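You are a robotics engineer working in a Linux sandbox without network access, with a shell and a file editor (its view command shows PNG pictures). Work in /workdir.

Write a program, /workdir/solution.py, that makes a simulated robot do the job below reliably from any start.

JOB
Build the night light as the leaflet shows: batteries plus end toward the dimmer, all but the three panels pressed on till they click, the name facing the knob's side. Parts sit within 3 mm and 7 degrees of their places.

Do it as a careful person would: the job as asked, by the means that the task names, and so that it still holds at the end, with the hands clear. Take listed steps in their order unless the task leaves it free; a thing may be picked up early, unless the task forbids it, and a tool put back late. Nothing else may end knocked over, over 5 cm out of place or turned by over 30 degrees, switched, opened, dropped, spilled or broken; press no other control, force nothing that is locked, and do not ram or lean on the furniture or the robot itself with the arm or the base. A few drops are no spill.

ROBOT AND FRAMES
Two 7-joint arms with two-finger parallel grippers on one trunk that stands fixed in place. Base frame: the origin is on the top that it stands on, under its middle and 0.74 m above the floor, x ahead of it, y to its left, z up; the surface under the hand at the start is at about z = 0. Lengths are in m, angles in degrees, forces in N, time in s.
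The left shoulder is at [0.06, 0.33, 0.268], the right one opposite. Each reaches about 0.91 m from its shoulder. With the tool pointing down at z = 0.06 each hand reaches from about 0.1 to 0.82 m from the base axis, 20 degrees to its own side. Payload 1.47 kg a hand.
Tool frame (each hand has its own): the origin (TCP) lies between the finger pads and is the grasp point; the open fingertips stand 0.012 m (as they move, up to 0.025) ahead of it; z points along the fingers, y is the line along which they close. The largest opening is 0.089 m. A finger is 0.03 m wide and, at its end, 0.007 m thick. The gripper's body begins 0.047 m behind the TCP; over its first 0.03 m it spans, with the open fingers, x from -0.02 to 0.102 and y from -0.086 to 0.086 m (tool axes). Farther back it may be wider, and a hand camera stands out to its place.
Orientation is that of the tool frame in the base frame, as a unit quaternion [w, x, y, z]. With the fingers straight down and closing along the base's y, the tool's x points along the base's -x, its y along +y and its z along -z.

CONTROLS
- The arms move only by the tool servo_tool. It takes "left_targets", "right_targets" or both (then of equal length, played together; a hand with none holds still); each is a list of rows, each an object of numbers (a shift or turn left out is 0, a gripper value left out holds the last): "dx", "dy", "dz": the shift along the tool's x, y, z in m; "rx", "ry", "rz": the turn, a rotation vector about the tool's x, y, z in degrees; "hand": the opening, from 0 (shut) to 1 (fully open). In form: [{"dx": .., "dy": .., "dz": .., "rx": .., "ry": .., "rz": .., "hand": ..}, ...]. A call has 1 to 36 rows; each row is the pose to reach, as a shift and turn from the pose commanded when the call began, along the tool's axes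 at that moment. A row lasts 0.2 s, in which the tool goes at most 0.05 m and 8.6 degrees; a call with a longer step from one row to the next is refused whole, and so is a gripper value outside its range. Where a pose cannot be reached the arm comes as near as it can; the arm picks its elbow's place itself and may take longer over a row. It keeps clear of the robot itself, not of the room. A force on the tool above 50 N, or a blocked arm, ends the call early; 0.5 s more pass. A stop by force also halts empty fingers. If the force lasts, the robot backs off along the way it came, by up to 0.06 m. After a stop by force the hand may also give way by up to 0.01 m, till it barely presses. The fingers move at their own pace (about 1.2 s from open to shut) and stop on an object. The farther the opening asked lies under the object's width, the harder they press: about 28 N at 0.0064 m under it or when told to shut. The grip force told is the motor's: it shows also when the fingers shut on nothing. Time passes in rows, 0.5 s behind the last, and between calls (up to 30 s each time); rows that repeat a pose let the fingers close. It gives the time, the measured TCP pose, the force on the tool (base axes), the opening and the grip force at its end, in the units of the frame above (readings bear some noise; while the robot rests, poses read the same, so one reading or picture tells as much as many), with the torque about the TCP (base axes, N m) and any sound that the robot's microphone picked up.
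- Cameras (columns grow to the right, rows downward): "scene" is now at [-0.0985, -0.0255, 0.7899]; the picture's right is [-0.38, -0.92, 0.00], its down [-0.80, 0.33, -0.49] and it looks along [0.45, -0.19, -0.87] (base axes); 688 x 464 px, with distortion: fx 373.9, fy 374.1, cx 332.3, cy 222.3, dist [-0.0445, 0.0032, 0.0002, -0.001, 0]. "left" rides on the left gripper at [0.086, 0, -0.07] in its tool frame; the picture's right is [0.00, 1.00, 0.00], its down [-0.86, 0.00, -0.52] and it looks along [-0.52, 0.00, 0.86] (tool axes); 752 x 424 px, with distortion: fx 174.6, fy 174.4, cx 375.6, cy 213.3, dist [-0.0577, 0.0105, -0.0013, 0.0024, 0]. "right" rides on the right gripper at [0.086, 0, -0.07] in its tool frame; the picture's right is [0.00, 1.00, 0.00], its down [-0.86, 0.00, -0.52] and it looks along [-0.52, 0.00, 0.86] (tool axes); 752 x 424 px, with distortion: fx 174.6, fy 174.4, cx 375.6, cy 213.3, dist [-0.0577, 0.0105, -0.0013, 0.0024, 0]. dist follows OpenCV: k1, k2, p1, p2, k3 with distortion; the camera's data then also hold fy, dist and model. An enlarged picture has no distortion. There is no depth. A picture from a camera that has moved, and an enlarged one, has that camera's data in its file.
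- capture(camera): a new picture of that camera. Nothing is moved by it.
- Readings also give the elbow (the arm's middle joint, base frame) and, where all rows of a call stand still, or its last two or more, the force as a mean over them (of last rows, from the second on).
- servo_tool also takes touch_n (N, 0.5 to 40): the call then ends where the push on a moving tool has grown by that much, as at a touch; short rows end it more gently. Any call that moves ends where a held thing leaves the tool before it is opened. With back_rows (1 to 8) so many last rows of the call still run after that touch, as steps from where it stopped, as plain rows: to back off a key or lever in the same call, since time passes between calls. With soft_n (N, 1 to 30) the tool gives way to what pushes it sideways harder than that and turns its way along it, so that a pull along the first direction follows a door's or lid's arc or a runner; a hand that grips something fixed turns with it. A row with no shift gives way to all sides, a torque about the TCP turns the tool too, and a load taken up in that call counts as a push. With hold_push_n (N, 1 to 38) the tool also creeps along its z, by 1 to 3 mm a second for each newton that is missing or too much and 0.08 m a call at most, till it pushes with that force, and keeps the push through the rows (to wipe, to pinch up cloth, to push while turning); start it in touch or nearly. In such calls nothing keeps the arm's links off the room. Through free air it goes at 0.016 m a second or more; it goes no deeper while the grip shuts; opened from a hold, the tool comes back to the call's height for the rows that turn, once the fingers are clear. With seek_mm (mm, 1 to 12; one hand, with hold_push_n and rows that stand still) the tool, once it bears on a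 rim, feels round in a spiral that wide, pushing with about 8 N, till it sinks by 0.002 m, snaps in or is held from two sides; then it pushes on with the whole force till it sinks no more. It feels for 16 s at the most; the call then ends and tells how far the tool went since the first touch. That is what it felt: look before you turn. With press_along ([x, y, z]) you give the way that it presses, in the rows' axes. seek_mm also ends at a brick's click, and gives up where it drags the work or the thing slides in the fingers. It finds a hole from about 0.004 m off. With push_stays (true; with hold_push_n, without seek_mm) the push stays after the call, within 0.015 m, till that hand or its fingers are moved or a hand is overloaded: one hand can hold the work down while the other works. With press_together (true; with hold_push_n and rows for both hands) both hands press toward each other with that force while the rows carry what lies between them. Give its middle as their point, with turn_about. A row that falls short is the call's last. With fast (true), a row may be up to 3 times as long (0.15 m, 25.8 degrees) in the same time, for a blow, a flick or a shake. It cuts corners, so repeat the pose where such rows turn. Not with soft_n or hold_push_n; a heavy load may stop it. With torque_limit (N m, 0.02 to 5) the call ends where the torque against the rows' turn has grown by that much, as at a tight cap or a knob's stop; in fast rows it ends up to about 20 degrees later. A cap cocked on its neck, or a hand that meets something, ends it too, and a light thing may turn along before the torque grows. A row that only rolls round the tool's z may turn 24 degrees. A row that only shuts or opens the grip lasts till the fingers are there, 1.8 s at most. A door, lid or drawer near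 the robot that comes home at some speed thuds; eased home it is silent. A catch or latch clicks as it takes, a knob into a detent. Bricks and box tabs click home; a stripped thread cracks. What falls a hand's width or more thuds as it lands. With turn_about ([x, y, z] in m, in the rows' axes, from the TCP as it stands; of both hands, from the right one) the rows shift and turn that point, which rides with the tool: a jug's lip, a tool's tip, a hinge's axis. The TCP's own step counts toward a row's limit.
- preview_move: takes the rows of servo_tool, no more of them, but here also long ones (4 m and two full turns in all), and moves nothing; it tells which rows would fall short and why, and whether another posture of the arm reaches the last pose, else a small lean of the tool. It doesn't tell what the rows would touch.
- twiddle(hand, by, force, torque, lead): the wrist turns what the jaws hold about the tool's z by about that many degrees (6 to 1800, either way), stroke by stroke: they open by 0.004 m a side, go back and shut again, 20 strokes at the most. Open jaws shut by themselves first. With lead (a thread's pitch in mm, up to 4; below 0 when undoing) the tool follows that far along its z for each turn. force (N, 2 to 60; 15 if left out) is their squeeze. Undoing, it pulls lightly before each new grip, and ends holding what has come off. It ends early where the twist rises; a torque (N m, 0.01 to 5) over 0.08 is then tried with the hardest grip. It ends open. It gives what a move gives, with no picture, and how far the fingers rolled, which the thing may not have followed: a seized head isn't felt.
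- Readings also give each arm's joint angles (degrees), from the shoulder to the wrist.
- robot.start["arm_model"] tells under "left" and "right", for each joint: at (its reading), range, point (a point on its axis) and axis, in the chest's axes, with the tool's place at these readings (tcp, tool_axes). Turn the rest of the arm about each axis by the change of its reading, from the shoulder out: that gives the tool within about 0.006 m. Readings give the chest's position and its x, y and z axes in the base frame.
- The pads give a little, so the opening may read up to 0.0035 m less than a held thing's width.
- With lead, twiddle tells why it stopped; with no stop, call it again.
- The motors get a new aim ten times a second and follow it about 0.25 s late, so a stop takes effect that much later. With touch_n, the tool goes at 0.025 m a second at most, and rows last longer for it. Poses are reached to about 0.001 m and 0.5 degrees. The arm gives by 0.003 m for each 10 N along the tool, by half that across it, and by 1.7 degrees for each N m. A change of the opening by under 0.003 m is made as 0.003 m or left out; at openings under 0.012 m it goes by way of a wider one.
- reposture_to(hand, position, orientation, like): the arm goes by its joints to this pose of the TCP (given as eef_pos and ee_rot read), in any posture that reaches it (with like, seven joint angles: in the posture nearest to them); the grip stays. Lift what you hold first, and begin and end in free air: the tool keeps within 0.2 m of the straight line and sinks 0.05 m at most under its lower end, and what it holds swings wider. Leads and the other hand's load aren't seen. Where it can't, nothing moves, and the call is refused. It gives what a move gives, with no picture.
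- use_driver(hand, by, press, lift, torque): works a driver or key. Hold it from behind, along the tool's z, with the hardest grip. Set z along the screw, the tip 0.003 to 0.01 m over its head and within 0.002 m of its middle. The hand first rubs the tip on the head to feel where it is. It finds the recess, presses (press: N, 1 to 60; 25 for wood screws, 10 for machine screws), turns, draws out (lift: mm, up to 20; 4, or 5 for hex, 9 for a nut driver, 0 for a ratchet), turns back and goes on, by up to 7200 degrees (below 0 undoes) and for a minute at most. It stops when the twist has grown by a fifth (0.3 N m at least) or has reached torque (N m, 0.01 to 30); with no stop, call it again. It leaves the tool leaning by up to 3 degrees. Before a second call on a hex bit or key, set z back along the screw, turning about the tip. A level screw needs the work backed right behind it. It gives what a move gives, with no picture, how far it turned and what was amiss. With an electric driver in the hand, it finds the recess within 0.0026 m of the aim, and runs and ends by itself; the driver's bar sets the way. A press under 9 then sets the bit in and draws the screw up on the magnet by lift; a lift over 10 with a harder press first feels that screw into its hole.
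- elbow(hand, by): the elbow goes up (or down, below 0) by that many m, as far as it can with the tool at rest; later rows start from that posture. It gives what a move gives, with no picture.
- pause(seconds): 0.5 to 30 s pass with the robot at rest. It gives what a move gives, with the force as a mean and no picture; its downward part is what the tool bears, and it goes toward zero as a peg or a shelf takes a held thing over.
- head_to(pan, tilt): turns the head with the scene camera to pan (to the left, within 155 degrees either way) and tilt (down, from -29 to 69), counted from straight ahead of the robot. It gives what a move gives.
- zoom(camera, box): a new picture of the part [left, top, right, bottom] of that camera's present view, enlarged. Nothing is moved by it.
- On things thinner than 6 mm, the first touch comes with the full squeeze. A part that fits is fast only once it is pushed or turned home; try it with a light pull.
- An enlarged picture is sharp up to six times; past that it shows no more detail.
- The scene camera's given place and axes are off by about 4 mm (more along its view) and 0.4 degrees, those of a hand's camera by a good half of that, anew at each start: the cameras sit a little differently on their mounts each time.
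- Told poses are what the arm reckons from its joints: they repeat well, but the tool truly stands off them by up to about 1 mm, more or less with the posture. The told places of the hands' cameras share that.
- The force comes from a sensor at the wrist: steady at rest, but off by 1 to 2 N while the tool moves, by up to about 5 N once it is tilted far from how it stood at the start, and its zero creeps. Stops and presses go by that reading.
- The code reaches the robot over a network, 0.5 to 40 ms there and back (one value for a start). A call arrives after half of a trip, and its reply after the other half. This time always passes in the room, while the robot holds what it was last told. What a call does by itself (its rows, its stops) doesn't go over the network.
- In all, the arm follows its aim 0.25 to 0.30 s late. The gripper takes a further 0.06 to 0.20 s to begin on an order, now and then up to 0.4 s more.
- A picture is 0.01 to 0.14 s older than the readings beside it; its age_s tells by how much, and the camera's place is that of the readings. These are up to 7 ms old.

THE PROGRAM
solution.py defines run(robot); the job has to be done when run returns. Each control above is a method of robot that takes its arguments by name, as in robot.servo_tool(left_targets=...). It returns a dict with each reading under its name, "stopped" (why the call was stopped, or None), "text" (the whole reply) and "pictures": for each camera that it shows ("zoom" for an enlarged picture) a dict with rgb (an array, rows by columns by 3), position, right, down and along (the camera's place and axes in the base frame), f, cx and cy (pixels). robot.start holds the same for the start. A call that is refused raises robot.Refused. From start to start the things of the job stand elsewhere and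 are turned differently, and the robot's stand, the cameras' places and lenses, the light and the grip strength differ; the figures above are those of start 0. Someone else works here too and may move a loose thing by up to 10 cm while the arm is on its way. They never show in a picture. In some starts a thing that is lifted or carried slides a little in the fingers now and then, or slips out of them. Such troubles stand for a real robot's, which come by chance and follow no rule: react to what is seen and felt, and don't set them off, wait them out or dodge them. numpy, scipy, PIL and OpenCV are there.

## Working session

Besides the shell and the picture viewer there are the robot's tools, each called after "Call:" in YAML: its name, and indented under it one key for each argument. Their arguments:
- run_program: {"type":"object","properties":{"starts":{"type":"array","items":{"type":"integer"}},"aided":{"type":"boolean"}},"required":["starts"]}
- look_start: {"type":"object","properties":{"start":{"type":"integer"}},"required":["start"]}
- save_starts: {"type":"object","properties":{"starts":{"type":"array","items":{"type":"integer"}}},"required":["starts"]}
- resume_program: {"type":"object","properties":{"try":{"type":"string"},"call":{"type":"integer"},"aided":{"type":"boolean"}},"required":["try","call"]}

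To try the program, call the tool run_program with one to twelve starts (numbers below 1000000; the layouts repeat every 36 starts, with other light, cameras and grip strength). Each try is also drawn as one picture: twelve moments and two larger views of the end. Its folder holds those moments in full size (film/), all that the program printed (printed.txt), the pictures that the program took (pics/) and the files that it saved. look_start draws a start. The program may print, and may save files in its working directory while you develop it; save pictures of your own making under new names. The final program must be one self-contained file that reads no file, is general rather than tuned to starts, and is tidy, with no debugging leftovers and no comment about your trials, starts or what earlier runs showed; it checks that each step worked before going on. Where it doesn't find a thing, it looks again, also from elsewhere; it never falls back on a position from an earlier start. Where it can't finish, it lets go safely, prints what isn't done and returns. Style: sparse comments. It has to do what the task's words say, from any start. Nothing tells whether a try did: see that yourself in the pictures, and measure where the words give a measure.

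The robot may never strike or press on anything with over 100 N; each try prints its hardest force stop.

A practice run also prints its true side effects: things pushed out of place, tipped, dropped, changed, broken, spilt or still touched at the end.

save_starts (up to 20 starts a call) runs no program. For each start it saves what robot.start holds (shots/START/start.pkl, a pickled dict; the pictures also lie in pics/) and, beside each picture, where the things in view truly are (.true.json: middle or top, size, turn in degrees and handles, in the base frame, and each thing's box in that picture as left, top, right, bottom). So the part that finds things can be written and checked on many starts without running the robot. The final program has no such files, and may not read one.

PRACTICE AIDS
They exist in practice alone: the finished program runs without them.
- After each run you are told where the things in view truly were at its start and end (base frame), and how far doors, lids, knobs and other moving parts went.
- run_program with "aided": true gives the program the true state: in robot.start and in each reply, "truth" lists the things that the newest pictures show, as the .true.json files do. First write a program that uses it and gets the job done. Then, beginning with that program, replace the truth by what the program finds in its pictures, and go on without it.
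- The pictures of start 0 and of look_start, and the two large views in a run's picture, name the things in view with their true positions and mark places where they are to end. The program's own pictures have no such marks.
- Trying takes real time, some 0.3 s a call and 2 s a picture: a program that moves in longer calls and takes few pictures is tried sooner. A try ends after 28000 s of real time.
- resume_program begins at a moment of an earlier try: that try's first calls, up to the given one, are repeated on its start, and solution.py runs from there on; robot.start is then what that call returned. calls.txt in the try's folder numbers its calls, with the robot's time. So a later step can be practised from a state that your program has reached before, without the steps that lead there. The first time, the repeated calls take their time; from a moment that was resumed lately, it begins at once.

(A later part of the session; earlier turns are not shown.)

View /workdir/pics/m.png

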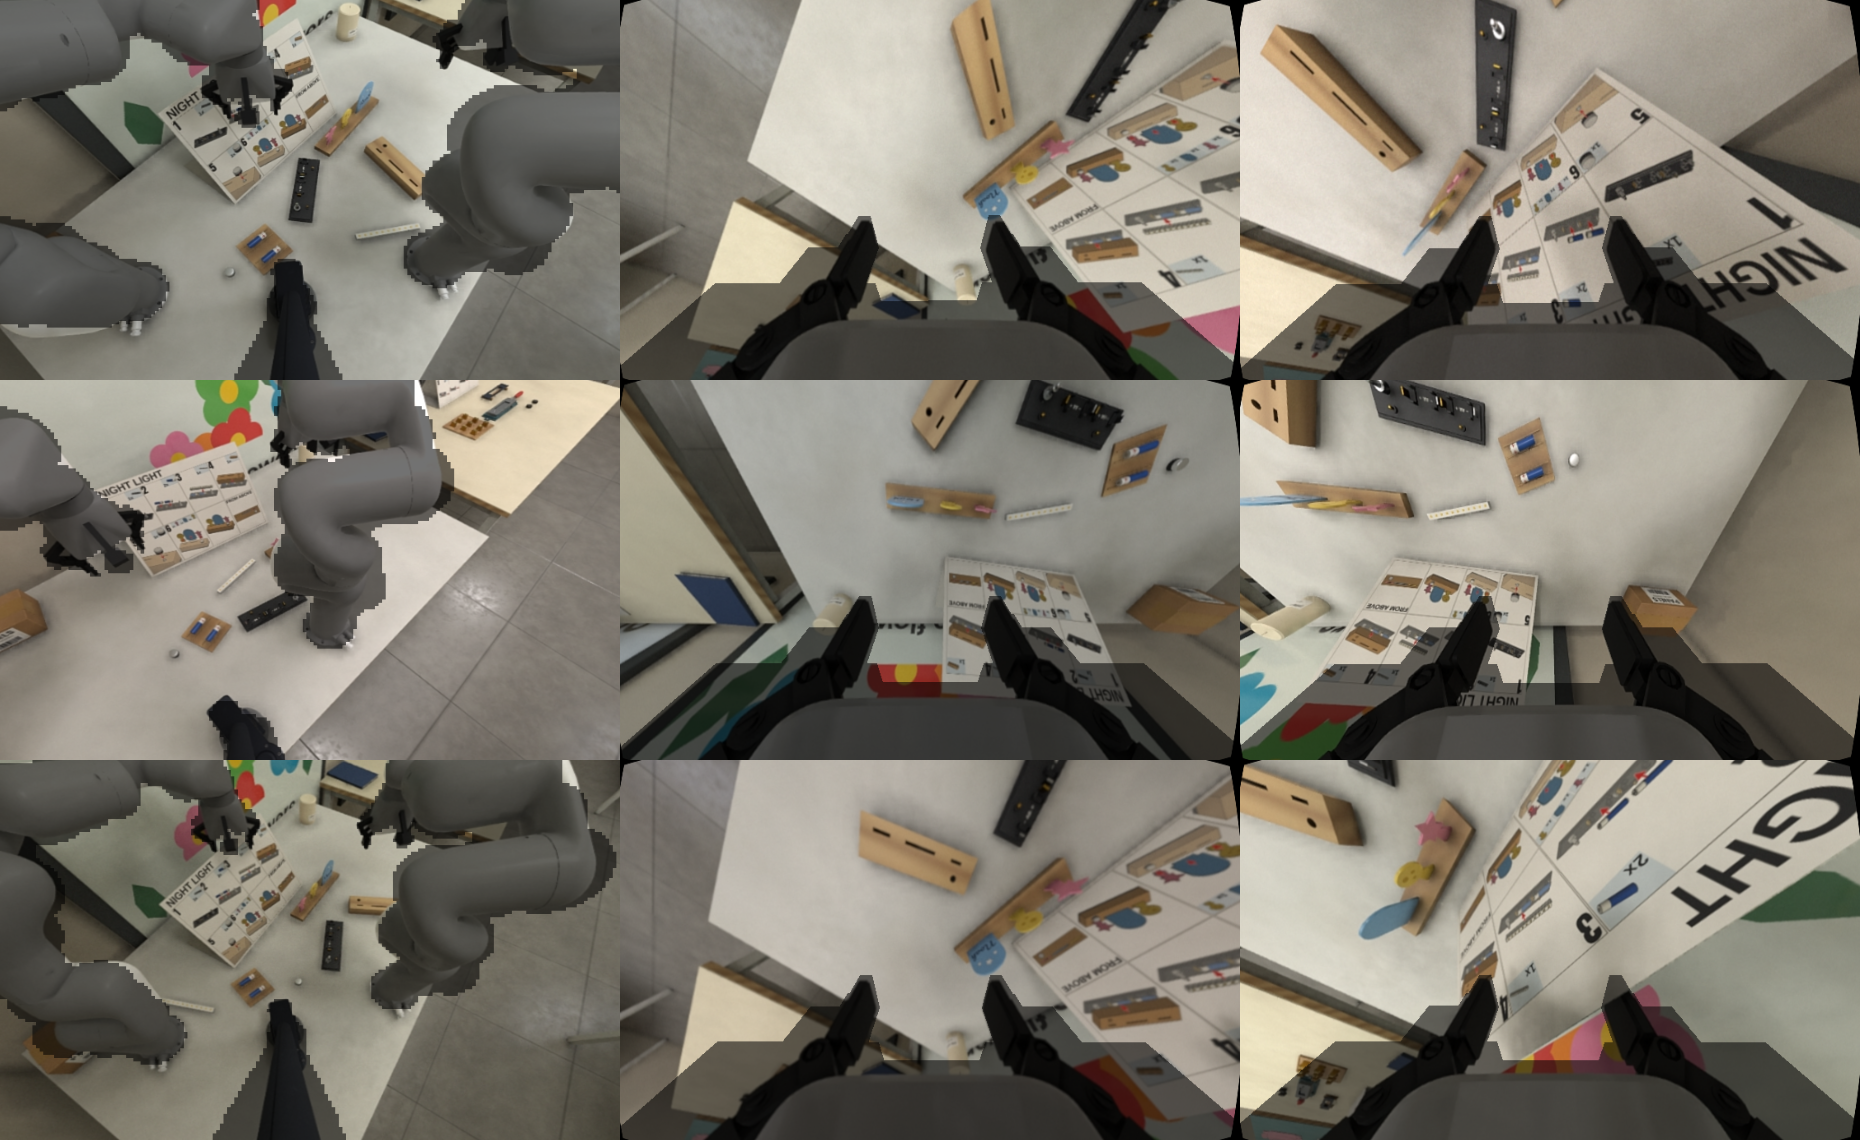

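```bash
cd /workdir && ls . src dev exp runs | head -120 && wc -l src/*.py && cat src/a_geom.py src/b_solids.py
```

```text
.:
dev
exp
pics
runs
shots
solution.py
src
start0

dev:
build.py
cal.py
cal2.py
cal3.py
cal4.py
cal5.py
cam.pkl
cam27.pkl
env.py
fd.pkl
feas.py
last.sh
lay.py
lib0.py
m_base.py
m_rest.py
meas.py
mont.py
ortho.py
ov.py
plotlay.py
t1.py
t2.py
t3.py
t4.py
t5.py
t_ik.py

exp:
c1.py
common.py
dbg.py
e1.py
e2.py
e3.py
e4.py
e5.py
e6.py

runs:
002_start1
004_start0
005_start27
006_start27
007_start27
008_start27
009_start27
010_start27
011_start27
012_start27
013_start27
014_start14
014_start5
014_start8

src:
a_geom.py
b_solids.py
c_arms.py
d_parts.py
e_room.py
f_body.py
g_search.py
h_eyes.py
   74 src/a_geom.py
  268 src/b_solids.py
  121 src/c_arms.py
  116 src/d_parts.py
  149 src/e_room.py
   96 src/f_body.py
   90 src/g_search.py
   28 src/h_eyes.py
  942 total
"""Builds the night light: batteries, light strip, cover, knob and three panels."""
import functools
import itertools

import cv2
import numpy as np
from scipy.sparse.csgraph import shortest_path
from scipy.spatial.transform import Rotation

MM = 0.001


# ---------------------------------------------------------------- frames

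def unit(v):
    return v / np.maximum(np.linalg.norm(v, axis=-1, keepdims=True), 1e-12)


def dots(a, b):
    return np.sum(a * b, -1)


def ramp(x, zero, one):
    return np.clip((x - zero) / (one - zero), 0, 1)


def frame(xyz=(0, 0, 0), rotation=None):
    T = np.eye(4)
    T[:3, 3] = xyz
    if rotation is not None:
        T[:3, :3] = rotation
    return T


def turn(axis, degrees):
    vector = np.eye(3)["xyz".index(axis)] * degrees
    return Rotation.from_rotvec(vector, degrees=True).as_matrix()


def flat(x, y, z=0.0, yaw=0.0):
    return frame((x, y, z), turn("z", yaw))


def inv(T):
    return frame(-T[:3, :3].T @ T[:3, 3], T[:3, :3].T)


def apply(T, points):
    return np.asarray(points, float) @ T[:3, :3].T + T[:3, 3]


def twist(v):
    return frame(v[:3], Rotation.from_rotvec(v[3:]).as_matrix())


def untwist(T):
    return np.r_[T[:3, 3], Rotation.from_matrix(T[:3, :3]).as_rotvec()]


def yaw_of(T):
    return float(np.degrees(np.arctan2(T[1, 0], T[0, 0])))


def wrap(degrees):
    return (degrees + 180.0) % 360.0 - 180.0


def raised(T, height):
    return frame((0, 0, height)) @ T


def gap_between(A, B):
    d = untwist(inv(A) @ B)
    return float(np.linalg.norm(d[:3])), float(np.degrees(np.linalg.norm(d[3:])))


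# ---------------------------------------------------------------- shapes

COLOURS = {
    "table": (185, 185, 185), "black": (55, 55, 55), "brass": (190, 145, 45),
    "steel": (170, 170, 170), "print": (205, 205, 205), "wood": (178, 142, 96),
    "hole": (60, 48, 34), "white": (220, 220, 220), "led": (220, 180, 65),
    "cell": (45, 80, 168), "pink": (190, 110, 135), "yellow": (178, 157, 50),
    "sky": (100, 152, 200), "skip": (0, 0, 0),
}
# Hue in degrees, how far it may stray, and the least saturation.
HUES = {"wood": (30, 11, 0.3), "led": (45, 11, 0.33), "yellow": (52, 8, 0.45), "pink": (342, 18, 0.25),
        "sky": (204, 9, 0.3), "cell": (221, 10, 0.5)}
KINDS = list(COLOURS)
KIND = {name: i for i, name in enumerate(KINDS)}
DARK_KINDS = ("black", "hole")


def contrast_table():
    """The RGB weights that best tell each kind from each other kind; zero where none do."""
    table = np.zeros((len(KINDS), len(KINDS), 3))
    for a, b in itertools.permutations(KINDS, 2):
        step = np.subtract(COLOURS[a], COLOURS[b], dtype=float)
        dark = (a in DARK_KINDS) + (b in DARK_KINDS)
        if dark == 0:
            step -= 0.9 * step.mean()
        if dark < 2 and "skip" not in (a, b) and np.linalg.norm(step) > 30:
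            table[KIND[a], KIND[b]] = unit(step)
    return table


CONTRAST = contrast_table()


class Solid:
    """A convex prism, given in mm by its anticlockwise outline and its two heights."""

    def __init__(self, kind, outline, z0, z1, place=np.eye(4), pitch=2.5, edges=True):
        self.kind = KIND[kind]
        outline = np.asarray(outline, float) * MM
        count = len(outline)
        low = apply(place, np.c_[outline, np.full(count, z0 * MM)])
        high = apply(place, np.c_[outline, np.full(count, z1 * MM)])
        up = place[:3, 2]
        sides = unit(np.cross(np.roll(low, -1, 0) - low, up))
        self.corners = np.vstack([low, high])
        self.normals = np.vstack([sides, -up, up])
        self.offsets = np.r_[np.sum(sides * low, 1), -up @ low[0], up @ high[0]]
        samples = [np.zeros((0, 12))]
        for i in range(count if edges else 0):
            j = (i + 1) % count
            for a, b, n1, n2 in ((low[i], low[j], sides[i], -up), (high[i], high[j], sides[i], up),
                                 (low[i], high[i], sides[i], sides[i - 1])):
                length = np.linalg.norm(b - a)
                if length > 0.6 * MM:
                    n = max(1, int(length / (pitch * MM) + 0.37))
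                    points = a + np.outer((np.arange(n) + 0.5) / n, b - a)
                    samples.append(np.c_[points, np.tile(np.r_[unit(b - a), n1, n2], (n, 1))])
        self.samples = np.vstack(samples)

    def depth(self, eye, rays):
        slope = rays @ self.normals.T
        t = (self.offsets - self.normals @ eye) / np.where(np.abs(slope) < 1e-12, 1e-12, slope)
        enter = np.where(slope < 0, t, -np.inf).max(1)
        leave = np.where(slope < 0, np.inf, t).min(1)
        return np.where((enter < leave) & (enter > 0), enter, np.inf)

    def distance(self, points):
        """Never more than the true distance; below zero inside."""
        return (points @ self.normals.T - self.offsets).max(-1)


def rectangle(x0, x1, y0, y1):
    return [(x0, y0), (x1, y0), (x1, y1), (x0, y1)]


def circle(x, y, radius, count=24, start=0.0, sweep=360.0):
    angles = np.radians(start + np.linspace(0, sweep, count, endpoint=sweep < 360))
    return np.c_[x + radius * np.cos(angles), y + radius * np.sin(angles)]


def block(kind, x, y, length, width, z0, z1, **options):
    outline = rectangle(x - length / 2, x + length / 2, y - width / 2, y + width / 2)
    return Solid(kind, outline, z0, z1, **options)


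def post(kind, x, y, radius, z0, z1, count=24, **options):
    return Solid(kind, circle(x, y, radius, count), z0, z1, **options)


def first_hit(eye, rays, groups):
    """Kind and depth of what each ray meets first; groups hold (solids, pose)."""
    depth = np.full(len(rays), np.inf)
    kind = np.full(len(rays), KIND["table"])
    for solids, pose in groups:
        local_eye, local_rays = apply(inv(pose), eye), rays @ pose[:3, :3]
        for solid in solids:
            d = solid.depth(local_eye, local_rays)
            nearer = d < depth
            depth[nearer], kind[nearer] = d[nearer], solid.kind
    return kind, depth


# ---------------------------------------------------------------- fitting shapes to pictures

class View:
    """An undistorted picture with its camera's pose (x right, y down, z ahead)."""

    def __init__(self, rgb, pose, focal, centre):
        self.rgb, self.pose, self.focal, self.centre = rgb, pose, focal, np.asarray(centre, float)
        self.smooth = cv2.GaussianBlur(rgb, (0, 0), 0.7)
        self.clear = np.ones(rgb.shape[:2], np.float32)

    @property
    def eye(self):
        return self.pose[:3, 3]

    def pixels(self, points):
        local = (np.asarray(points) - self.eye) @ self.pose[:3, :3]
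        return self.centre + self.focal * local[..., :2] / np.maximum(local[..., 2:], 1e-4)

    def rays(self, pixels):
        xy = (np.asarray(pixels, float) - self.centre) / self.focal
        return unit(np.concatenate([xy, np.ones_like(xy[..., :1])], -1) @ self.pose[:3, :3].T)

    def sample(self, pixels, image):
        u, v = np.atleast_2d(*np.moveaxis(np.clip(pixels, -9, 9999).astype(np.float32), -1, 0))
        return cv2.remap(image, u, v, cv2.INTER_LINEAR).reshape(pixels.shape[:-1] + image.shape[2:])

    def shows(self, pixels):
        return self.sample(pixels, self.clear) > 0.99

    def hide_balls(self, balls):
        height, width = self.clear.shape
        rays = self.rays(np.moveaxis(np.mgrid[2:width:4, 2:height:4], 0, -1))
        to = balls[:, :3] - self.eye
        tangent = np.sqrt(np.maximum(dots(to, to) - balls[:, 3] ** 2, 1e-6))
        free = np.all(rays @ to.T < tangent, -1).T.astype(np.float32)
        self.clear *= cv2.resize(free, (width, height), interpolation=cv2.INTER_NEAREST)

    def hide_solids(self, solids, pose):
        for solid in solids:
            pixels = np.clip(self.pixels(apply(pose, solid.corners)), -2e4, 2e4)
            cv2.fillConvexPoly(self.clear, cv2.convexHull(pixels.round().astype(np.int32)), 0)

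    def likeness(self):
        """How much each pixel looks like each coloured kind, taking the most of the picture for grey."""
        usable = self.smooth[::4, ::4][self.clear[::4, ::4] > 0]
        grey = np.median(usable[usable.sum(1) >= np.median(usable.sum(1))], 0) if len(usable) > 50 else 160.0
        hue, colour, light = cv2.split(cv2.cvtColor(np.float32(self.smooth / np.maximum(grey, 1)), cv2.COLOR_RGB2HSV))
        maps = {"black": ramp(light, 0.6, 0.4) * ramp(colour, 0.55, 0.35)}
        for kind, (middle, half, least) in HUES.items():
            maps[kind] = ramp(np.abs(wrap(hue - middle)), half + 5, half) * ramp(colour, least - 0.1, least)
            maps[kind] *= ramp(light, 0.12, 0.22)
        return maps


def outline_in(view, solids, pose, others=()):
    """The points of the solids' outlines that this view should show as edges."""
    samples = np.vstack([s.samples for s in solids])
    owner = np.repeat(np.arange(len(solids)), [len(s.samples) for s in solids])
    sight = samples[:, :3] - apply(inv(pose), view.eye)
    keep = np.sum(sight * samples[:, 6:9], 1) * np.sum(sight * samples[:, 9:], 1) < 0
    keep &= view.shows(view.pixels(apply(pose, samples[:, :3])))
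    index = np.flatnonzero(keep)
    samples, sight = samples[index], sight[index]
    out = unit(np.cross(samples[:, 3:6], sight))
    out *= np.sign(np.sum(out * (samples[:, 6:9] + samples[:, 9:]), 1))[:, None]
    points, out = apply(pose, samples[:, :3]), out @ pose[:3, :3].T
    offsets = np.array([-0.25, 0.25, -0.6, 1.2])[:, None, None] * MM
    rays = unit(points + offsets * out - view.eye).reshape(-1, 3)
    kind, depth = (a.reshape(4, -1) for a in first_hit(view.eye, rays, [(solids, pose), *others]))
    own = np.array([s.kind for s in solids])[owner[index]]
    distance = np.linalg.norm(sight, axis=1)
    weights = CONTRAST[own, kind[1]]
    keep = (kind[0] == own) & (kind[2] == own) & (kind[1] == kind[3]) & weights.any(1)
    keep &= depth[1] > distance - 1.5 * MM
    return dict(point=samples[keep, :3], tangent=samples[keep, 3:6], out=out[keep],
                weights=weights[keep], owner=owner[index][keep], index=index[keep])


def find_edges(view, outline, pose, reach):
    """Adds to an outline the planes through the eye in which its edges were found."""
    points = apply(pose, outline["point"])
    tangent = outline["tangent"] @ pose[:3, :3].T
    at = view.pixels(points)
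    along = unit(view.pixels(points + MM * tangent) - at)
    across = along[:, ::-1] * (1, -1)
    scale = np.sum((view.pixels(points + MM * outline["out"]) - at) * across, 1) / MM
    across, scale = across * np.sign(scale)[:, None], np.abs(scale)
    span = np.maximum(reach * scale, 2.0)
    stride = max(0.5, np.median(span) / 24)
    half = max(2, int(round(min(0.5 * MM * np.median(scale), 2.0) / stride)))
    count = int(min(span.max(), 2 * np.median(span)) / stride) + half + 1
    steps = np.arange(-count, count + 1) * stride
    line = at[:, None] + steps[:, None] * across[:, None]
    side = np.clip(0.5 * MM * scale, 0.5, 2.5)[:, None, None] * along[:, None]
    profile = sum(view.sample(line + k * side, view.smooth) for k in (-1, 0, 1)) / 3
    signal = np.einsum("nkc,nc->nk", profile, outline["weights"])
    kernel = np.r_[np.ones(half), 0, -np.ones(half)][None] / half
    response = cv2.filter2D(signal, -1, kernel, borderType=cv2.BORDER_REPLICATE)
    peak = (response >= np.roll(response, 1, 1)) & (response > np.roll(response, -1, 1))
    peak &= (np.abs(steps) <= span[:, None]) & (cv2.erode(np.uint8(view.shows(line)), np.ones((1, 2 * half + 1))) > 0)
    peak[:, :half] = peak[:, -half:] = False
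    merit = np.minimum(response, 40) + 0.15 * response
    merit = np.where(peak, merit * (1 - 0.5 * (steps / span[:, None]) ** 2), -1)
    rows, best = np.arange(len(at)), np.clip(merit.argmax(1), 1, len(steps) - 2)
    before, top, after = (response[rows, best + k] for k in (-1, 0, 1))
    shift = 0.5 * (before - after) / np.minimum(before - 2 * top + after, -1e-6)
    found = at + (steps[best] + np.clip(shift, -1, 1) * stride)[:, None] * across
    plane = unit(np.cross(view.rays(found), view.rays(found + along))) @ view.pose[:3, :3]
    seen = (merit[rows, best] > 0) & (top > 8)
    return dict(outline, plane=plane, seen=seen, grain=np.maximum(0.12 * MM, 0.35 / scale))


def edge_errors(edges, pose_in_camera):
    """Misses of the edges in m, and how they change with the thing's and the camera's pose."""
    plane = edges["plane"]
    in_camera = apply(pose_in_camera, edges["point"])
    local = plane @ pose_in_camera[:3, :3]
    by_thing = np.c_[local, np.cross(edges["point"], local)]
    by_camera = -np.c_[plane, np.cross(in_camera, plane)]
    return np.sum(plane * in_camera, 1), by_thing, by_camera


def robust_weights(edges, error, width):
    width = np.maximum(width, 4 * edges["grain"])
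    return edges["seen"] * np.clip(1 - (error / width) ** 2, 0, 1) ** 2 / (3 * edges["grain"]) ** 2


def spread(mm, degrees):
    return np.r_[np.multiply(mm, MM), np.radians(degrees)]


class Fit:
    def __init__(self, pose, score=0.0, count=0, shares=None, covariance=None):
        self.pose, self.score, self.count = pose, score, count
        self.shares, self.covariance = shares or {}, covariance


def fit_pose(views, solids, guess, freedom, reaches=(5, 3, 1.5, 0.8), others=()):
    """Moves the solids from guess, as far as freedom lets them, onto the views' edges."""
    pose, stiffness = guess, np.diag(1 / freedom ** 2)
    for reach in np.multiply(reaches, MM):
        found = []
        for view in views:
            outline = outline_in(view, solids, pose, others)
            if len(outline["point"]):
                found.append((view, find_edges(view, outline, pose, reach)))
        if not found:
            return Fit(pose)
        for width in reach * np.array([1.5, 1.0, 0.7, 0.5, 0.5]):
            H, g = stiffness.copy(), stiffness @ untwist(inv(guess) @ pose)
            for view, edges in found:
                error, J, _ = edge_errors(edges, inv(view.pose) @ pose)
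                weighted = J.T * robust_weights(edges, error, width)
                H, g = H + weighted @ J, g + weighted @ error
            pose = pose @ twist(-np.linalg.solve(H, g))
    good, kinds = [], []
    for view, edges in found:
        error = edge_errors(edges, inv(view.pose) @ pose)[0]
        good.append(edges["seen"] & (np.abs(error) < np.maximum(0.45 * MM, 2.5 * edges["grain"])))
        kinds.append(np.array([s.kind for s in solids])[edges["owner"]])
    good, kinds = np.concatenate(good), np.concatenate(kinds)
    shares = {KINDS[k]: good[kinds == k].mean() for k in set(kinds) if np.sum(kinds == k) >= 6}
    return Fit(pose, good.mean(), int(good.sum()), shares, np.linalg.inv(H))
```

```bash
cd /workdir && cat src/c_arms.py src/d_parts.py src/e_room.py
```

```text
# ---------------------------------------------------------------- the arms' kinematics and bulk

HANDS = ("left", "right")
DOWN = np.diag([-1.0, 1.0, -1.0])
JOINT_REACH = np.array([0.5, 0.5, 0.35, 0.4, 0.25, 0.25, 0.1])


def pointing_down(xyz, yaw):
    """The tool pose whose camera looks toward yaw."""
    return frame(xyz, turn("z", yaw) @ DOWN)


def tip_lead(opening):
    """How far the fingertips stand ahead of the TCP."""
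    return np.sqrt(0.055 ** 2 - (opening / 2 - 0.009) ** 2) - 0.0299


def chain(first, last=None, count=1):
    return np.linspace(first, first if last is None else last, count) * MM


def hand_balls(opening):
    """Balls (x, y, z, radius) in the tool frame that cover the hand behind its fingers."""
    half, back = opening / 2 / MM, (tip_lead(opening) - tip_lead(0.018)) / MM
    balls = [chain((86, 0, -72, 22)), chain((68, 0, -92, 12), (42, 0, -125, 12), 3),
             chain((-45, 0, -105, 27)), chain((0, 0, -105, 40), (0, 0, -145, 46), 2)]
    for side in (-1, 1):
        balls += [chain((0, side * 27, -72, 28), (0, side * 24, -110, 34), 2),
                  chain((0, side * (half + 10), back - 26, 16), (0, side * (half + 27), back - 50, 16), 2),
                  chain((0, side * (half / 2 + 42), back / 2 - 80, 16))]
    return np.vstack(balls)


def finger_balls(opening):
    lead = tip_lead(opening)
    return np.array([(x, side * (opening / 2 + 0.0035), lead - z, 0.004 + z / 10)
                     for x in (-0.01, 0, 0.01) for side in (-1, 1) for z in (0.004, 0.014, 0.026)])


# By link, in mm from the shoulder of the upright left arm; the right arm is its mirror image.
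ARM_BALLS = [
    (0, chain((0, 0, -245, 68), (0, 0, -140, 52), 3)),
    (1, chain((0, 15, -75, 54), (0, 40, 0, 54), 2)),
    (2, chain((0, -25, 0, 50))), (2, chain((0, -80, 0, 50), (0, -65, 110, 50), 3)),
    (2, chain((0, 0, 115, 50), (0, 0, 190, 50), 2)),
    (3, chain((10, -25, 245, 56))), (3, chain((52, -30, 293, 48), (52, 20, 293, 48), 2)),
    (4, chain((52, 72, 293, 48), (-20, 55, 380, 46), 3)),
    (4, chain((-20, 0, 380, 48), (-25, 0, 480, 46), 3)),
    (5, chain((-25, 50, 525, 36))), (5, chain((-25, 75, 580, 34), (-25, 65, 636, 42), 2)),
    (6, chain((-25, -5, 636, 50))), (6, chain((-101, 0, 620, 46), (-101, 0, 700, 44), 2)),
]
MAST_BALLS = np.vstack([chain((-15, 0, 25, 52)), chain((50, 0, 100, 30), (-70, 0, 100, 36), 4),
                        chain((-25, 0, 140, 26), (-140, 0, 720, 26), 16), chain((-130, 0, 790, 80))])


def spun(axis, angles):
    """Rotation matrices about one axis, or one axis each, by angles in radians."""
    return Rotation.from_rotvec(axis * angles[:, None]).as_matrix()


class Arm:
    def __init__(self, model, chest):
        self.range = np.radians(model["range"])
        self.points, self.axes = np.add(model["point"], chest), unit(np.array(model["axis"]))
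        upright = self.links(-np.radians([model["at"]]))[0]
        self.points = np.array([apply(T, p) for T, p in zip(upright, self.points)])
        self.axes = np.array([T[:3, :3] @ a for T, a in zip(upright, self.axes)])
        tool_axes = Rotation.from_matrix(np.transpose(model["tool_axes"])).as_matrix()
        self.tool = upright[7] @ frame(np.add(model["tcp"], chest), tool_axes)
        self.shoulder = self.points[1]
        self.ball_link = np.concatenate([[link] * len(balls) for link, balls in ARM_BALLS])
        balls = np.vstack([balls for _, balls in ARM_BALLS])
        self.sense = np.sign(self.axes[0, 2])
        self.ball_centre, self.ball_radius = self.shoulder + balls[:, :3] * (1, -self.sense, 1), balls[:, 3]

    def links(self, q):
        """For postures q (n by 7, radians): how the eight links have moved from standing upright."""
        T = np.tile(np.eye(4), (len(q), 8, 1, 1))
        for i, (point, axis) in enumerate(zip(self.points, self.axes)):
            T[:, i + 1, :3, :3] = spun(axis, q[:, i])
            T[:, i + 1, :3, 3] = point - T[:, i + 1, :3, :3] @ point
            T[:, i + 1] = T[:, i] @ T[:, i + 1]
        return T

    def tool_at(self, q):
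        return self.links(np.atleast_2d(q))[:, 7] @ self.tool

    def balls(self, q):
        T = self.links(np.atleast_2d(q))[:, self.ball_link]
        return np.einsum("nkij,kj->nki", T[..., :3, :3], self.ball_centre) + T[..., :3, 3]

    def postures(self, tool, rolls=np.radians(np.arange(-172, 173, 2.0))):
        """Every posture within the joints' ranges that has the tool there and its last joint at one of rolls."""
        shoulder, elbow, wrist, flange = self.points[[1, 3, 4, 6]]
        moved = tool @ inv(self.tool)
        link6 = moved[:3, :3] @ spun(self.axes[6], -rolls)
        reach = apply(moved, flange) + link6 @ (wrist - flange) - shoulder
        upper, fore = elbow - shoulder, wrist - elbow
        lengths = np.linalg.norm(upper), np.linalg.norm(fore)
        cosine = (dots(reach, reach) - lengths[0] ** 2 - lengths[1] ** 2) / (2 * np.prod(lengths))
        bend = np.arccos(np.clip(cosine, -1, 1)) + np.arctan2(upper[0], upper[2]) - np.arctan2(fore[0], fore[2])
        link4 = spun(self.axes[3], bend)
        bent, line = unit(upper + link4 @ fore), unit(reach)
        swung = spun(unit(np.cross(bent, line)), np.arccos(np.clip(dots(bent, line), -1, 1)))
        a, b = swung @ link4 @ self.axes[4], link6 @ self.axes[5]
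        fixed = dots(a, line) * dots(b, line)
        by_cos, by_sin = dots(a, b) - fixed, dots(np.cross(line, a), b)
        ratio = -fixed / np.maximum(np.hypot(by_cos, by_sin), 1e-9)
        real, sense, found = (np.abs(cosine) < 0.995) & (np.abs(ratio) <= 1), self.sense, []
        for side, lean in itertools.product((-1, 1), repeat=2):
            U = spun(line, np.arctan2(by_sin, by_cos) + side * np.arccos(np.clip(ratio, -1, 1))) @ swung
            W = np.swapaxes(U @ link4, 1, 2) @ link6
            found.append(np.c_[sense * np.arctan2(lean * U[:, 1, 2], lean * U[:, 0, 2]),
                               lean * np.arccos(np.clip(U[:, 2, 2], -1, 1)),
                               sense * np.arctan2(lean * U[:, 2, 1], -lean * U[:, 2, 0]), bend,
                               sense * np.arctan2(-W[:, 0, 1], W[:, 1, 1]),
                               np.arctan2(-W[:, 2, 0], W[:, 2, 2]), rolls][real])
        q = np.vstack(found)
        return q[np.all((q > self.range[:, 0] + 0.03) & (q < self.range[:, 1] - 0.03), 1)]


# ---------------------------------------------------------------- the things of the job
# Each has its origin under its middle. On the base x points to the dimmer and -y to the knob's side.

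CELL_PLACES, CELL_ROW, SLOT_ROW, DIMMER = (-60.1, 1.95), -11, 13, (68, -11)
SLOTS = {"moon": (-64, 27.4), "name": (0, 51.4), "star": (64, 19.4)}
CELLS, PANELS = ("first battery", "second battery"), ("star", "name", "moon")
LYING = frame((0, 0, 7 * MM), turn("y", 90))
UPRIGHT = frame(rotation=turn("x", 90))
SHEET = frame((0, -95 * MM, 2 * MM), turn("x", 62))


def base_solids():
    solids = [block("black", 0, 0, 196, 58, 2.1, 6.45, pitch=3), block("black", 0, 0, 186, 48, 6, 12.65, edges=False)]
    for x in (-60, 60):
        solids += [post("skip", x, SLOT_ROW, 2.3, 12, 22.5, 12, edges=False)]
    for x in CELL_PLACES:
        for kind, dx in (("steel", -27.72), ("brass", 27.72)):
            solids += [block(kind, x + dx, CELL_ROW, 1.6, 9.6, 26.1, 26.4, pitch=1.5),
                       block("skip", x + dx, CELL_ROW, 1.7, 9.7, 12, 26.1, edges=False)]
        for dx, length, width in ((-9.53, 3, 0.9), (9.53, 3.3, 0.9), (9.53, 0.9, 3.3)):
            solids += [block("print", x + dx, CELL_ROW, length, width, 12.65, 12.7, pitch=1)]
        solids += [block("black", x + dx, CELL_ROW + dy, 6, 3, 12, 25, edges=False)
                   for dx in (-17.5, 17.5) for dy in (-8.9, 8.9)]
    return solids + [post("black", *DIMMER, 7.9, 12, 24.25, edges=False), post("steel", *DIMMER, 8.08, 24.25, 24.55),
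                     post("skip", *DIMMER, 4.6, 24.55, 43.5, 12, edges=False),
                     post("skip", *DIMMER, 3.1, 43.5, 52, 12, edges=False)]


def cell_solids():
    return [post("cell", 0, 0, 7, -24.4, 10.25, 32, place=LYING), post("white", 0, 0, 7, 10.25, 24.4, 32, place=LYING),
            post("skip", 0, 0, 2.5, 24.4, 25.7, 8, place=LYING, edges=False)]


def strip_solids():
    return [block("white", 0, 0, 156, 14, 0, 13.2)] + [
        block("led", 14 * i, 0, 4.35, 4.35, 13.2, 13.6, pitch=1.5) for i in range(-5, 6)]


def cover_solids():
    return [block("wood", 0, 0, 196, 58, 0, 36, pitch=3), post("hole", *DIMMER, 5.6, 36, 36.02)] + [
        block("hole", x, SLOT_ROW, length, 5, 36, 36.02, pitch=1.5) for x, length in SLOTS.values()]


def knob_solids():
    return [post("black", 0, 0, 10.6, 0, 8), post("steel", 0, 0, 10.5, 8, 17)]


def panel_solids(kind, slot, outlines):
    tab = rectangle(0.7 - slot / 2, slot / 2 - 0.7, 0, 12)
    return [Solid(kind, outline, -2, 2, UPRIGHT) for outline in [tab, *outlines]]


def star_outlines():
    inner, outer = circle(0, 56, 11.85, 5, 54), circle(0, 56, 24.7, 5, 90)
    return [[(-13, 12), (13, 12), (7, 39), (-7, 39)], [(-7, 39), (7, 39), (7, 50), (-7, 50)], inner] + [
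        [inner[i], outer[i], inner[(i + 1) % 5]] for i in range(5)]


SOLIDS = {
    "base": base_solids(), **dict.fromkeys(CELLS, cell_solids()), "strip": strip_solids(),
    "cover": cover_solids(), "knob": knob_solids(),
    "star": panel_solids("pink", SLOTS["star"][1], star_outlines()),
    "name": panel_solids("sky", SLOTS["name"][1], [[(-35.7, 12), (35.7, 12), *circle(0, 74.2, 35.7, 19, 0, 180)]]),
    "moon": panel_solids("yellow", SLOTS["moon"][1], [[(-17, 12), (17, 12), (8.5, 38), (-8.5, 38)], circle(0, 59.1, 22.85, 32)]),
    "stand": [block("wood", 0, 0, 260, 50, 0, 16.5, pitch=4)],
    "board": [block("wood", 0, 0, 90, 100, 0, 6, pitch=4)],
    "leaflet": [block("skip", 0, 148.5, 420, 297, -2, 0, place=SHEET, edges=False)],
}


def finger_solids(opening):
    """The pad, core and outer step of both fingers in the tool frame; the links behind them are skipped."""
    half, tip = opening / 2 / MM, tip_lead(opening) / MM
    pieces = (("black", -14.5, 13.26, 0, 2.3, -35.6, -0.9), ("black", -13.5, 15.7, 2.2, 7.02, -37, -1.9),
              ("black", -8, 7.63, 6, 13.98, -37, -10.9), ("skip", -19, 19, 4, 45, -70, -35),
              ("skip", -19, 19, -4, 5, -70, -34))
    return [Solid(kind, rectangle(x0, x1, *sorted((side * (half + y0), side * (half + y1)))), tip + z0, tip + z1,
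                  pitch=1.5, edges=kind != "skip") for side in (-1, 1) for kind, x0, x1, y0, y1, z0, z1 in pieces]


def hand_solids(opening):
    """Generous shapes of what a hand's camera sees of the hand."""
    half, tip = opening / 2 / MM, tip_lead(opening) / MM
    pieces = ((-16, 16.5, -0.3, 8, tip - 39, tip), (-9, 9, 0, 15, tip - 39, tip - 9.5),
              (-20, 20, 2, 23, tip - 50, tip - 29), (-20, 20, -half / 2 + 2, 52, -70, tip - 47))
    return [block("skip", 0, 0, 46, 130, -80, -43, edges=False)] + [
        Solid("skip", rectangle(x0, x1, *sorted((side * (half + y0), side * (half + y1)))), z0, z1, edges=False)
        for side in (-1, 1) for x0, x1, y0, y1, z0, z1 in pieces]


def box(length, width, z0, z1, x=0, y=0, place=np.eye(4)):
    """A box given in mm, as the pose of its middle and its half sizes."""
    return place @ frame(np.array([x, y, (z0 + z1) / 2]) * MM), np.array([length, width, z1 - z0]) / 2 * MM


# The leaflet's second box stands for its prop and for the wall behind it.
BULK = {
    "base": [box(196, 58, 0, 27), box(16, 16, 0, 52, *DIMMER)], **dict.fromkeys(CELLS, [box(51, 14, 0, 14)]),
    "strip": [box(156, 14, 0, 14)], "cover": [box(196, 58, 0, 36)], "knob": [box(21, 21, 0, 17)],
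    "star": [box(48, 4, 0, 81)], "name": [box(72, 4, 0, 110)], "moon": [box(46, 4, 0, 82)],
    "stand": [box(260, 50, 0, 17)], "board": [box(90, 100, 0, 6)],
    "leaflet": [box(420, 297, -40, 0, y=148.5, place=SHEET), box(2400, 400, 0, 2000, y=285)],
}


def seat(x, y, z):
    return frame(np.array([x, y, z]) * MM)


SEATS = {
    **{name: seat(x, CELL_ROW, 17) for name, x in zip(CELLS, CELL_PLACES)},
    "strip": seat(0, SLOT_ROW, 17.2), "cover": seat(0, 0, 8), "knob": seat(*DIMMER, 45),
    **{name: seat(SLOTS[name][0], SLOT_ROW, 32) for name in PANELS},
}


# ---------------------------------------------------------------- planning free ways

def other(hand):
    return HANDS[1 - HANDS.index(hand)]


def balls_round(name):
    """Balls that cover a part, in its own frame."""
    pose, half = BULK[name][0]
    cell = max(2 * half.min(), 0.012)
    counts = np.ceil(2 * half / cell - 0.1).astype(int)
    grid = itertools.product(*[((np.arange(n) + 0.5) / n * 2 - 1) * h for n, h in zip(counts, half)])
    centres = apply(pose, list(grid))
    return np.c_[centres, np.full(len(centres), 0.85 * np.linalg.norm(half / counts))]


def ball_gaps(centres, radii, other_centres, other_radii):
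    """For each posture, the least gap between two sets of balls."""
    squares = dots(centres, centres)[..., None] + dots(other_centres, other_centres)[..., None, :]
    squares = squares - 2 * centres @ np.swapaxes(other_centres, -1, -2)
    return (np.sqrt(np.maximum(squares, 0)) - radii[:, None] - other_radii).min((1, 2))


def box_gaps(centres, radii, boxes):
    gaps = np.full(len(centres), 1.0)
    for pose, half in boxes:
        out = np.abs(apply(inv(pose), centres)) - half
        distance = np.linalg.norm(np.maximum(out, 0), axis=-1) + np.minimum(out.max(-1), 0)
        gaps = np.minimum(gaps, (distance - radii).min(1))
    return gaps


def awkwardness(q):
    degrees = np.degrees(np.abs(q))
    return (degrees[:, 2] + 2 * degrees[:, 4] + 12 * np.maximum(degrees[:, 6] - 156, 0)
            + 12 * np.maximum(degrees[:, 3] - 170, 0) + 1000 * (q[:, 5] < 0)) / 100


class Room:
    """What stands where, as far as it is known, and how clear of it an arm can move."""

    def __init__(self, arms):
        self.arms = arms
        self.poses, self.posture, self.opening = {}, {}, {}
        self.load = dict.fromkeys(HANDS)
        self.random = np.random.default_rng(0)

    def boxes(self, ignore=()):
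        return [(pose @ place, half) for name, pose in self.poses.items() if name not in ignore
                for place, half in BULK[name]]

    def hand_bulk(self, opening, load):
        balls = [hand_balls(opening), finger_balls(opening)]
        if load:
            part = balls_round(load[0])
            balls.append(np.c_[apply(load[1], part[:, :3]), part[:, 3]])
        return np.vstack(balls)

    def bulk(self, hand, q, opening, load):
        """The centres for each posture, the radii and the link of all balls of an arm; 8 is the fingers and load."""
        arm, balls = self.arms[hand], self.hand_bulk(opening, load)
        tool = arm.tool_at(q)
        carried = balls[:, :3] @ np.swapaxes(tool[:, :3, :3], 1, 2) + tool[:, None, :3, 3]
        link = np.where(np.arange(len(balls)) < len(hand_balls(opening)), 7, 8)
        return (np.concatenate([arm.balls(q), carried], 1), np.r_[arm.ball_radius, balls[:, 3]],
                np.r_[arm.ball_link, link])

    def standing(self, hand, q=None, load=True):
        q = self.posture[hand] if q is None else q
        centres, radii, _ = self.bulk(hand, q, self.opening[hand], load and self.load[hand])
        return np.c_[centres[0], radii]

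    def clearance(self, hand, q, opening, load=None, touching=None, partner=None):
        """The least gap for each posture. With touching, fingers and load may meet the table and those things."""
        centres, radii, link = self.bulk(hand, q, opening, load)
        robot = np.vstack([MAST_BALLS, self.standing(other(hand), partner)])
        body, tips = (link > 1) & (link < 8), link == 8
        gaps = [ball_gaps(centres[:, link > 0], radii[link > 0], robot[:, :3], robot[:, 3]),
                box_gaps(centres[:, body], radii[body], self.boxes()),
                box_gaps(centres[:, tips], radii[tips], self.boxes(touching or ())) + (0.008 if touching else 0),
                (centres[..., 2] - radii)[:, body if touching else link > 1].min(1)]
        for far, near in ((link >= 5, link <= 2), (link >= 7, link <= 4), (link == 4, link <= 1)):
            gaps.append(ball_gaps(centres[:, far], radii[far], centres[:, near], radii[near]))
        return np.min(gaps, 0)

    def easy_postures(self, hand, tool):
        q = self.arms[hand].postures(tool)
        cost = awkwardness(q)
        order = np.argsort(cost)
        order = order[cost[order] < 2.2]
        return q[np.r_[order[:2], order[2::3]][:9]]

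    def posture_near(self, hand, tool, q):
        found = self.arms[hand].postures(tool, q[6] + np.radians(np.arange(-12, 12.1, 1)))
        steps = np.abs(found - q) @ (0.3, 1, 0.3, 1, 1, 1, 2)
        return found[steps.argmin()] if len(found) and np.abs(found - q)[steps.argmin()].max() < 1.0 else None

    def rest_postures(self, hand):
        """Postures with the hand high over its own shoulder."""
        inward = -90 * np.sign(self.arms[hand].shoulder[1]) * self.arms[hand].sense
        return np.radians([(inward + swing, lean, 0, 45 - lean / 2, 0, 135 - lean / 2, 0)
                           for swing in (0, 35, -35, 70, -70) for lean in (-20, -44, 0)])

    def way(self, hand, goal):
        """Postures to pass on the way to goal, or None."""
        start, state = self.posture[hand], (self.opening[hand], self.load[hand])
        ends = self.clearance(hand, np.array([start, goal]), *state)
        for margin in (0.03, 0.015, 0.005):
            def free(a, b):
                q = np.linspace(a, b, int(np.abs(b - a) @ JOINT_REACH / 0.025) + 2)
                slack = [gap - 0.002 + 0.12 * np.abs(q - end) @ JOINT_REACH for end, gap in zip((start, goal), ends)]
                return np.all(self.clearance(hand, q, *state) >= np.minimum(margin, np.minimum(*slack)))

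            found = [goal] if free(start, goal) else self.search(hand, start, goal, free, margin)
            if found:
                return found
        return None

    def search(self, hand, start, goal, free, margin):
        """The shortest free way through a net of raised and random postures, checked as it is needed."""
        nodes = [start, goal]
        for q, height in itertools.product((start, goal), (0.05, 0.12, 0.22)):
            lifted = self.posture_near(hand, raised(self.arms[hand].tool_at(q)[0], height), q)
            nodes += [] if lifted is None else [lifted]
        low, high = np.minimum(start, goal) - 0.5, np.maximum(start, goal) + 0.5
        q = self.random.uniform(low, high, (160, 7))
        q[:, 1], q[:, 3] = self.random.uniform((-0.9, 0.8), (0.8, 2.8), (160, 2)).T
        q[:, 2], q[:, 4], q[:, 5], q[:, 6] = 0, 0, np.pi - q[:, 1] - q[:, 3], np.clip(q[:, 6], -2.8, 2.8)
        q = q[(q[:, 5] > 0.1) & (q[:, 5] < 2.8) & (np.abs(q[:, 0]) < 2.9)]
        q = q[self.clearance(hand, q, self.opening[hand], self.load[hand]) > margin + 0.01]
        nodes = np.vstack([nodes, q[:50]])
        lengths, checked = np.abs(nodes[:, None] - nodes) @ JOINT_REACH + 0.1, set()
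        for _ in range(120):
            before = shortest_path(lengths, indices=0, return_predecessors=True)[1]
            if before[1] < 0:
                break
            route = [1]
            while route[0]:
                route.insert(0, before[route[0]])
            for a, b in zip(route, route[1:]):
                if (a, b) not in checked and not free(nodes[a], nodes[b]):
                    lengths[a, b] = lengths[b, a] = 0
                    break
                checked.add((a, b))
            else:
                return list(nodes[route[1:]])
        return None
```

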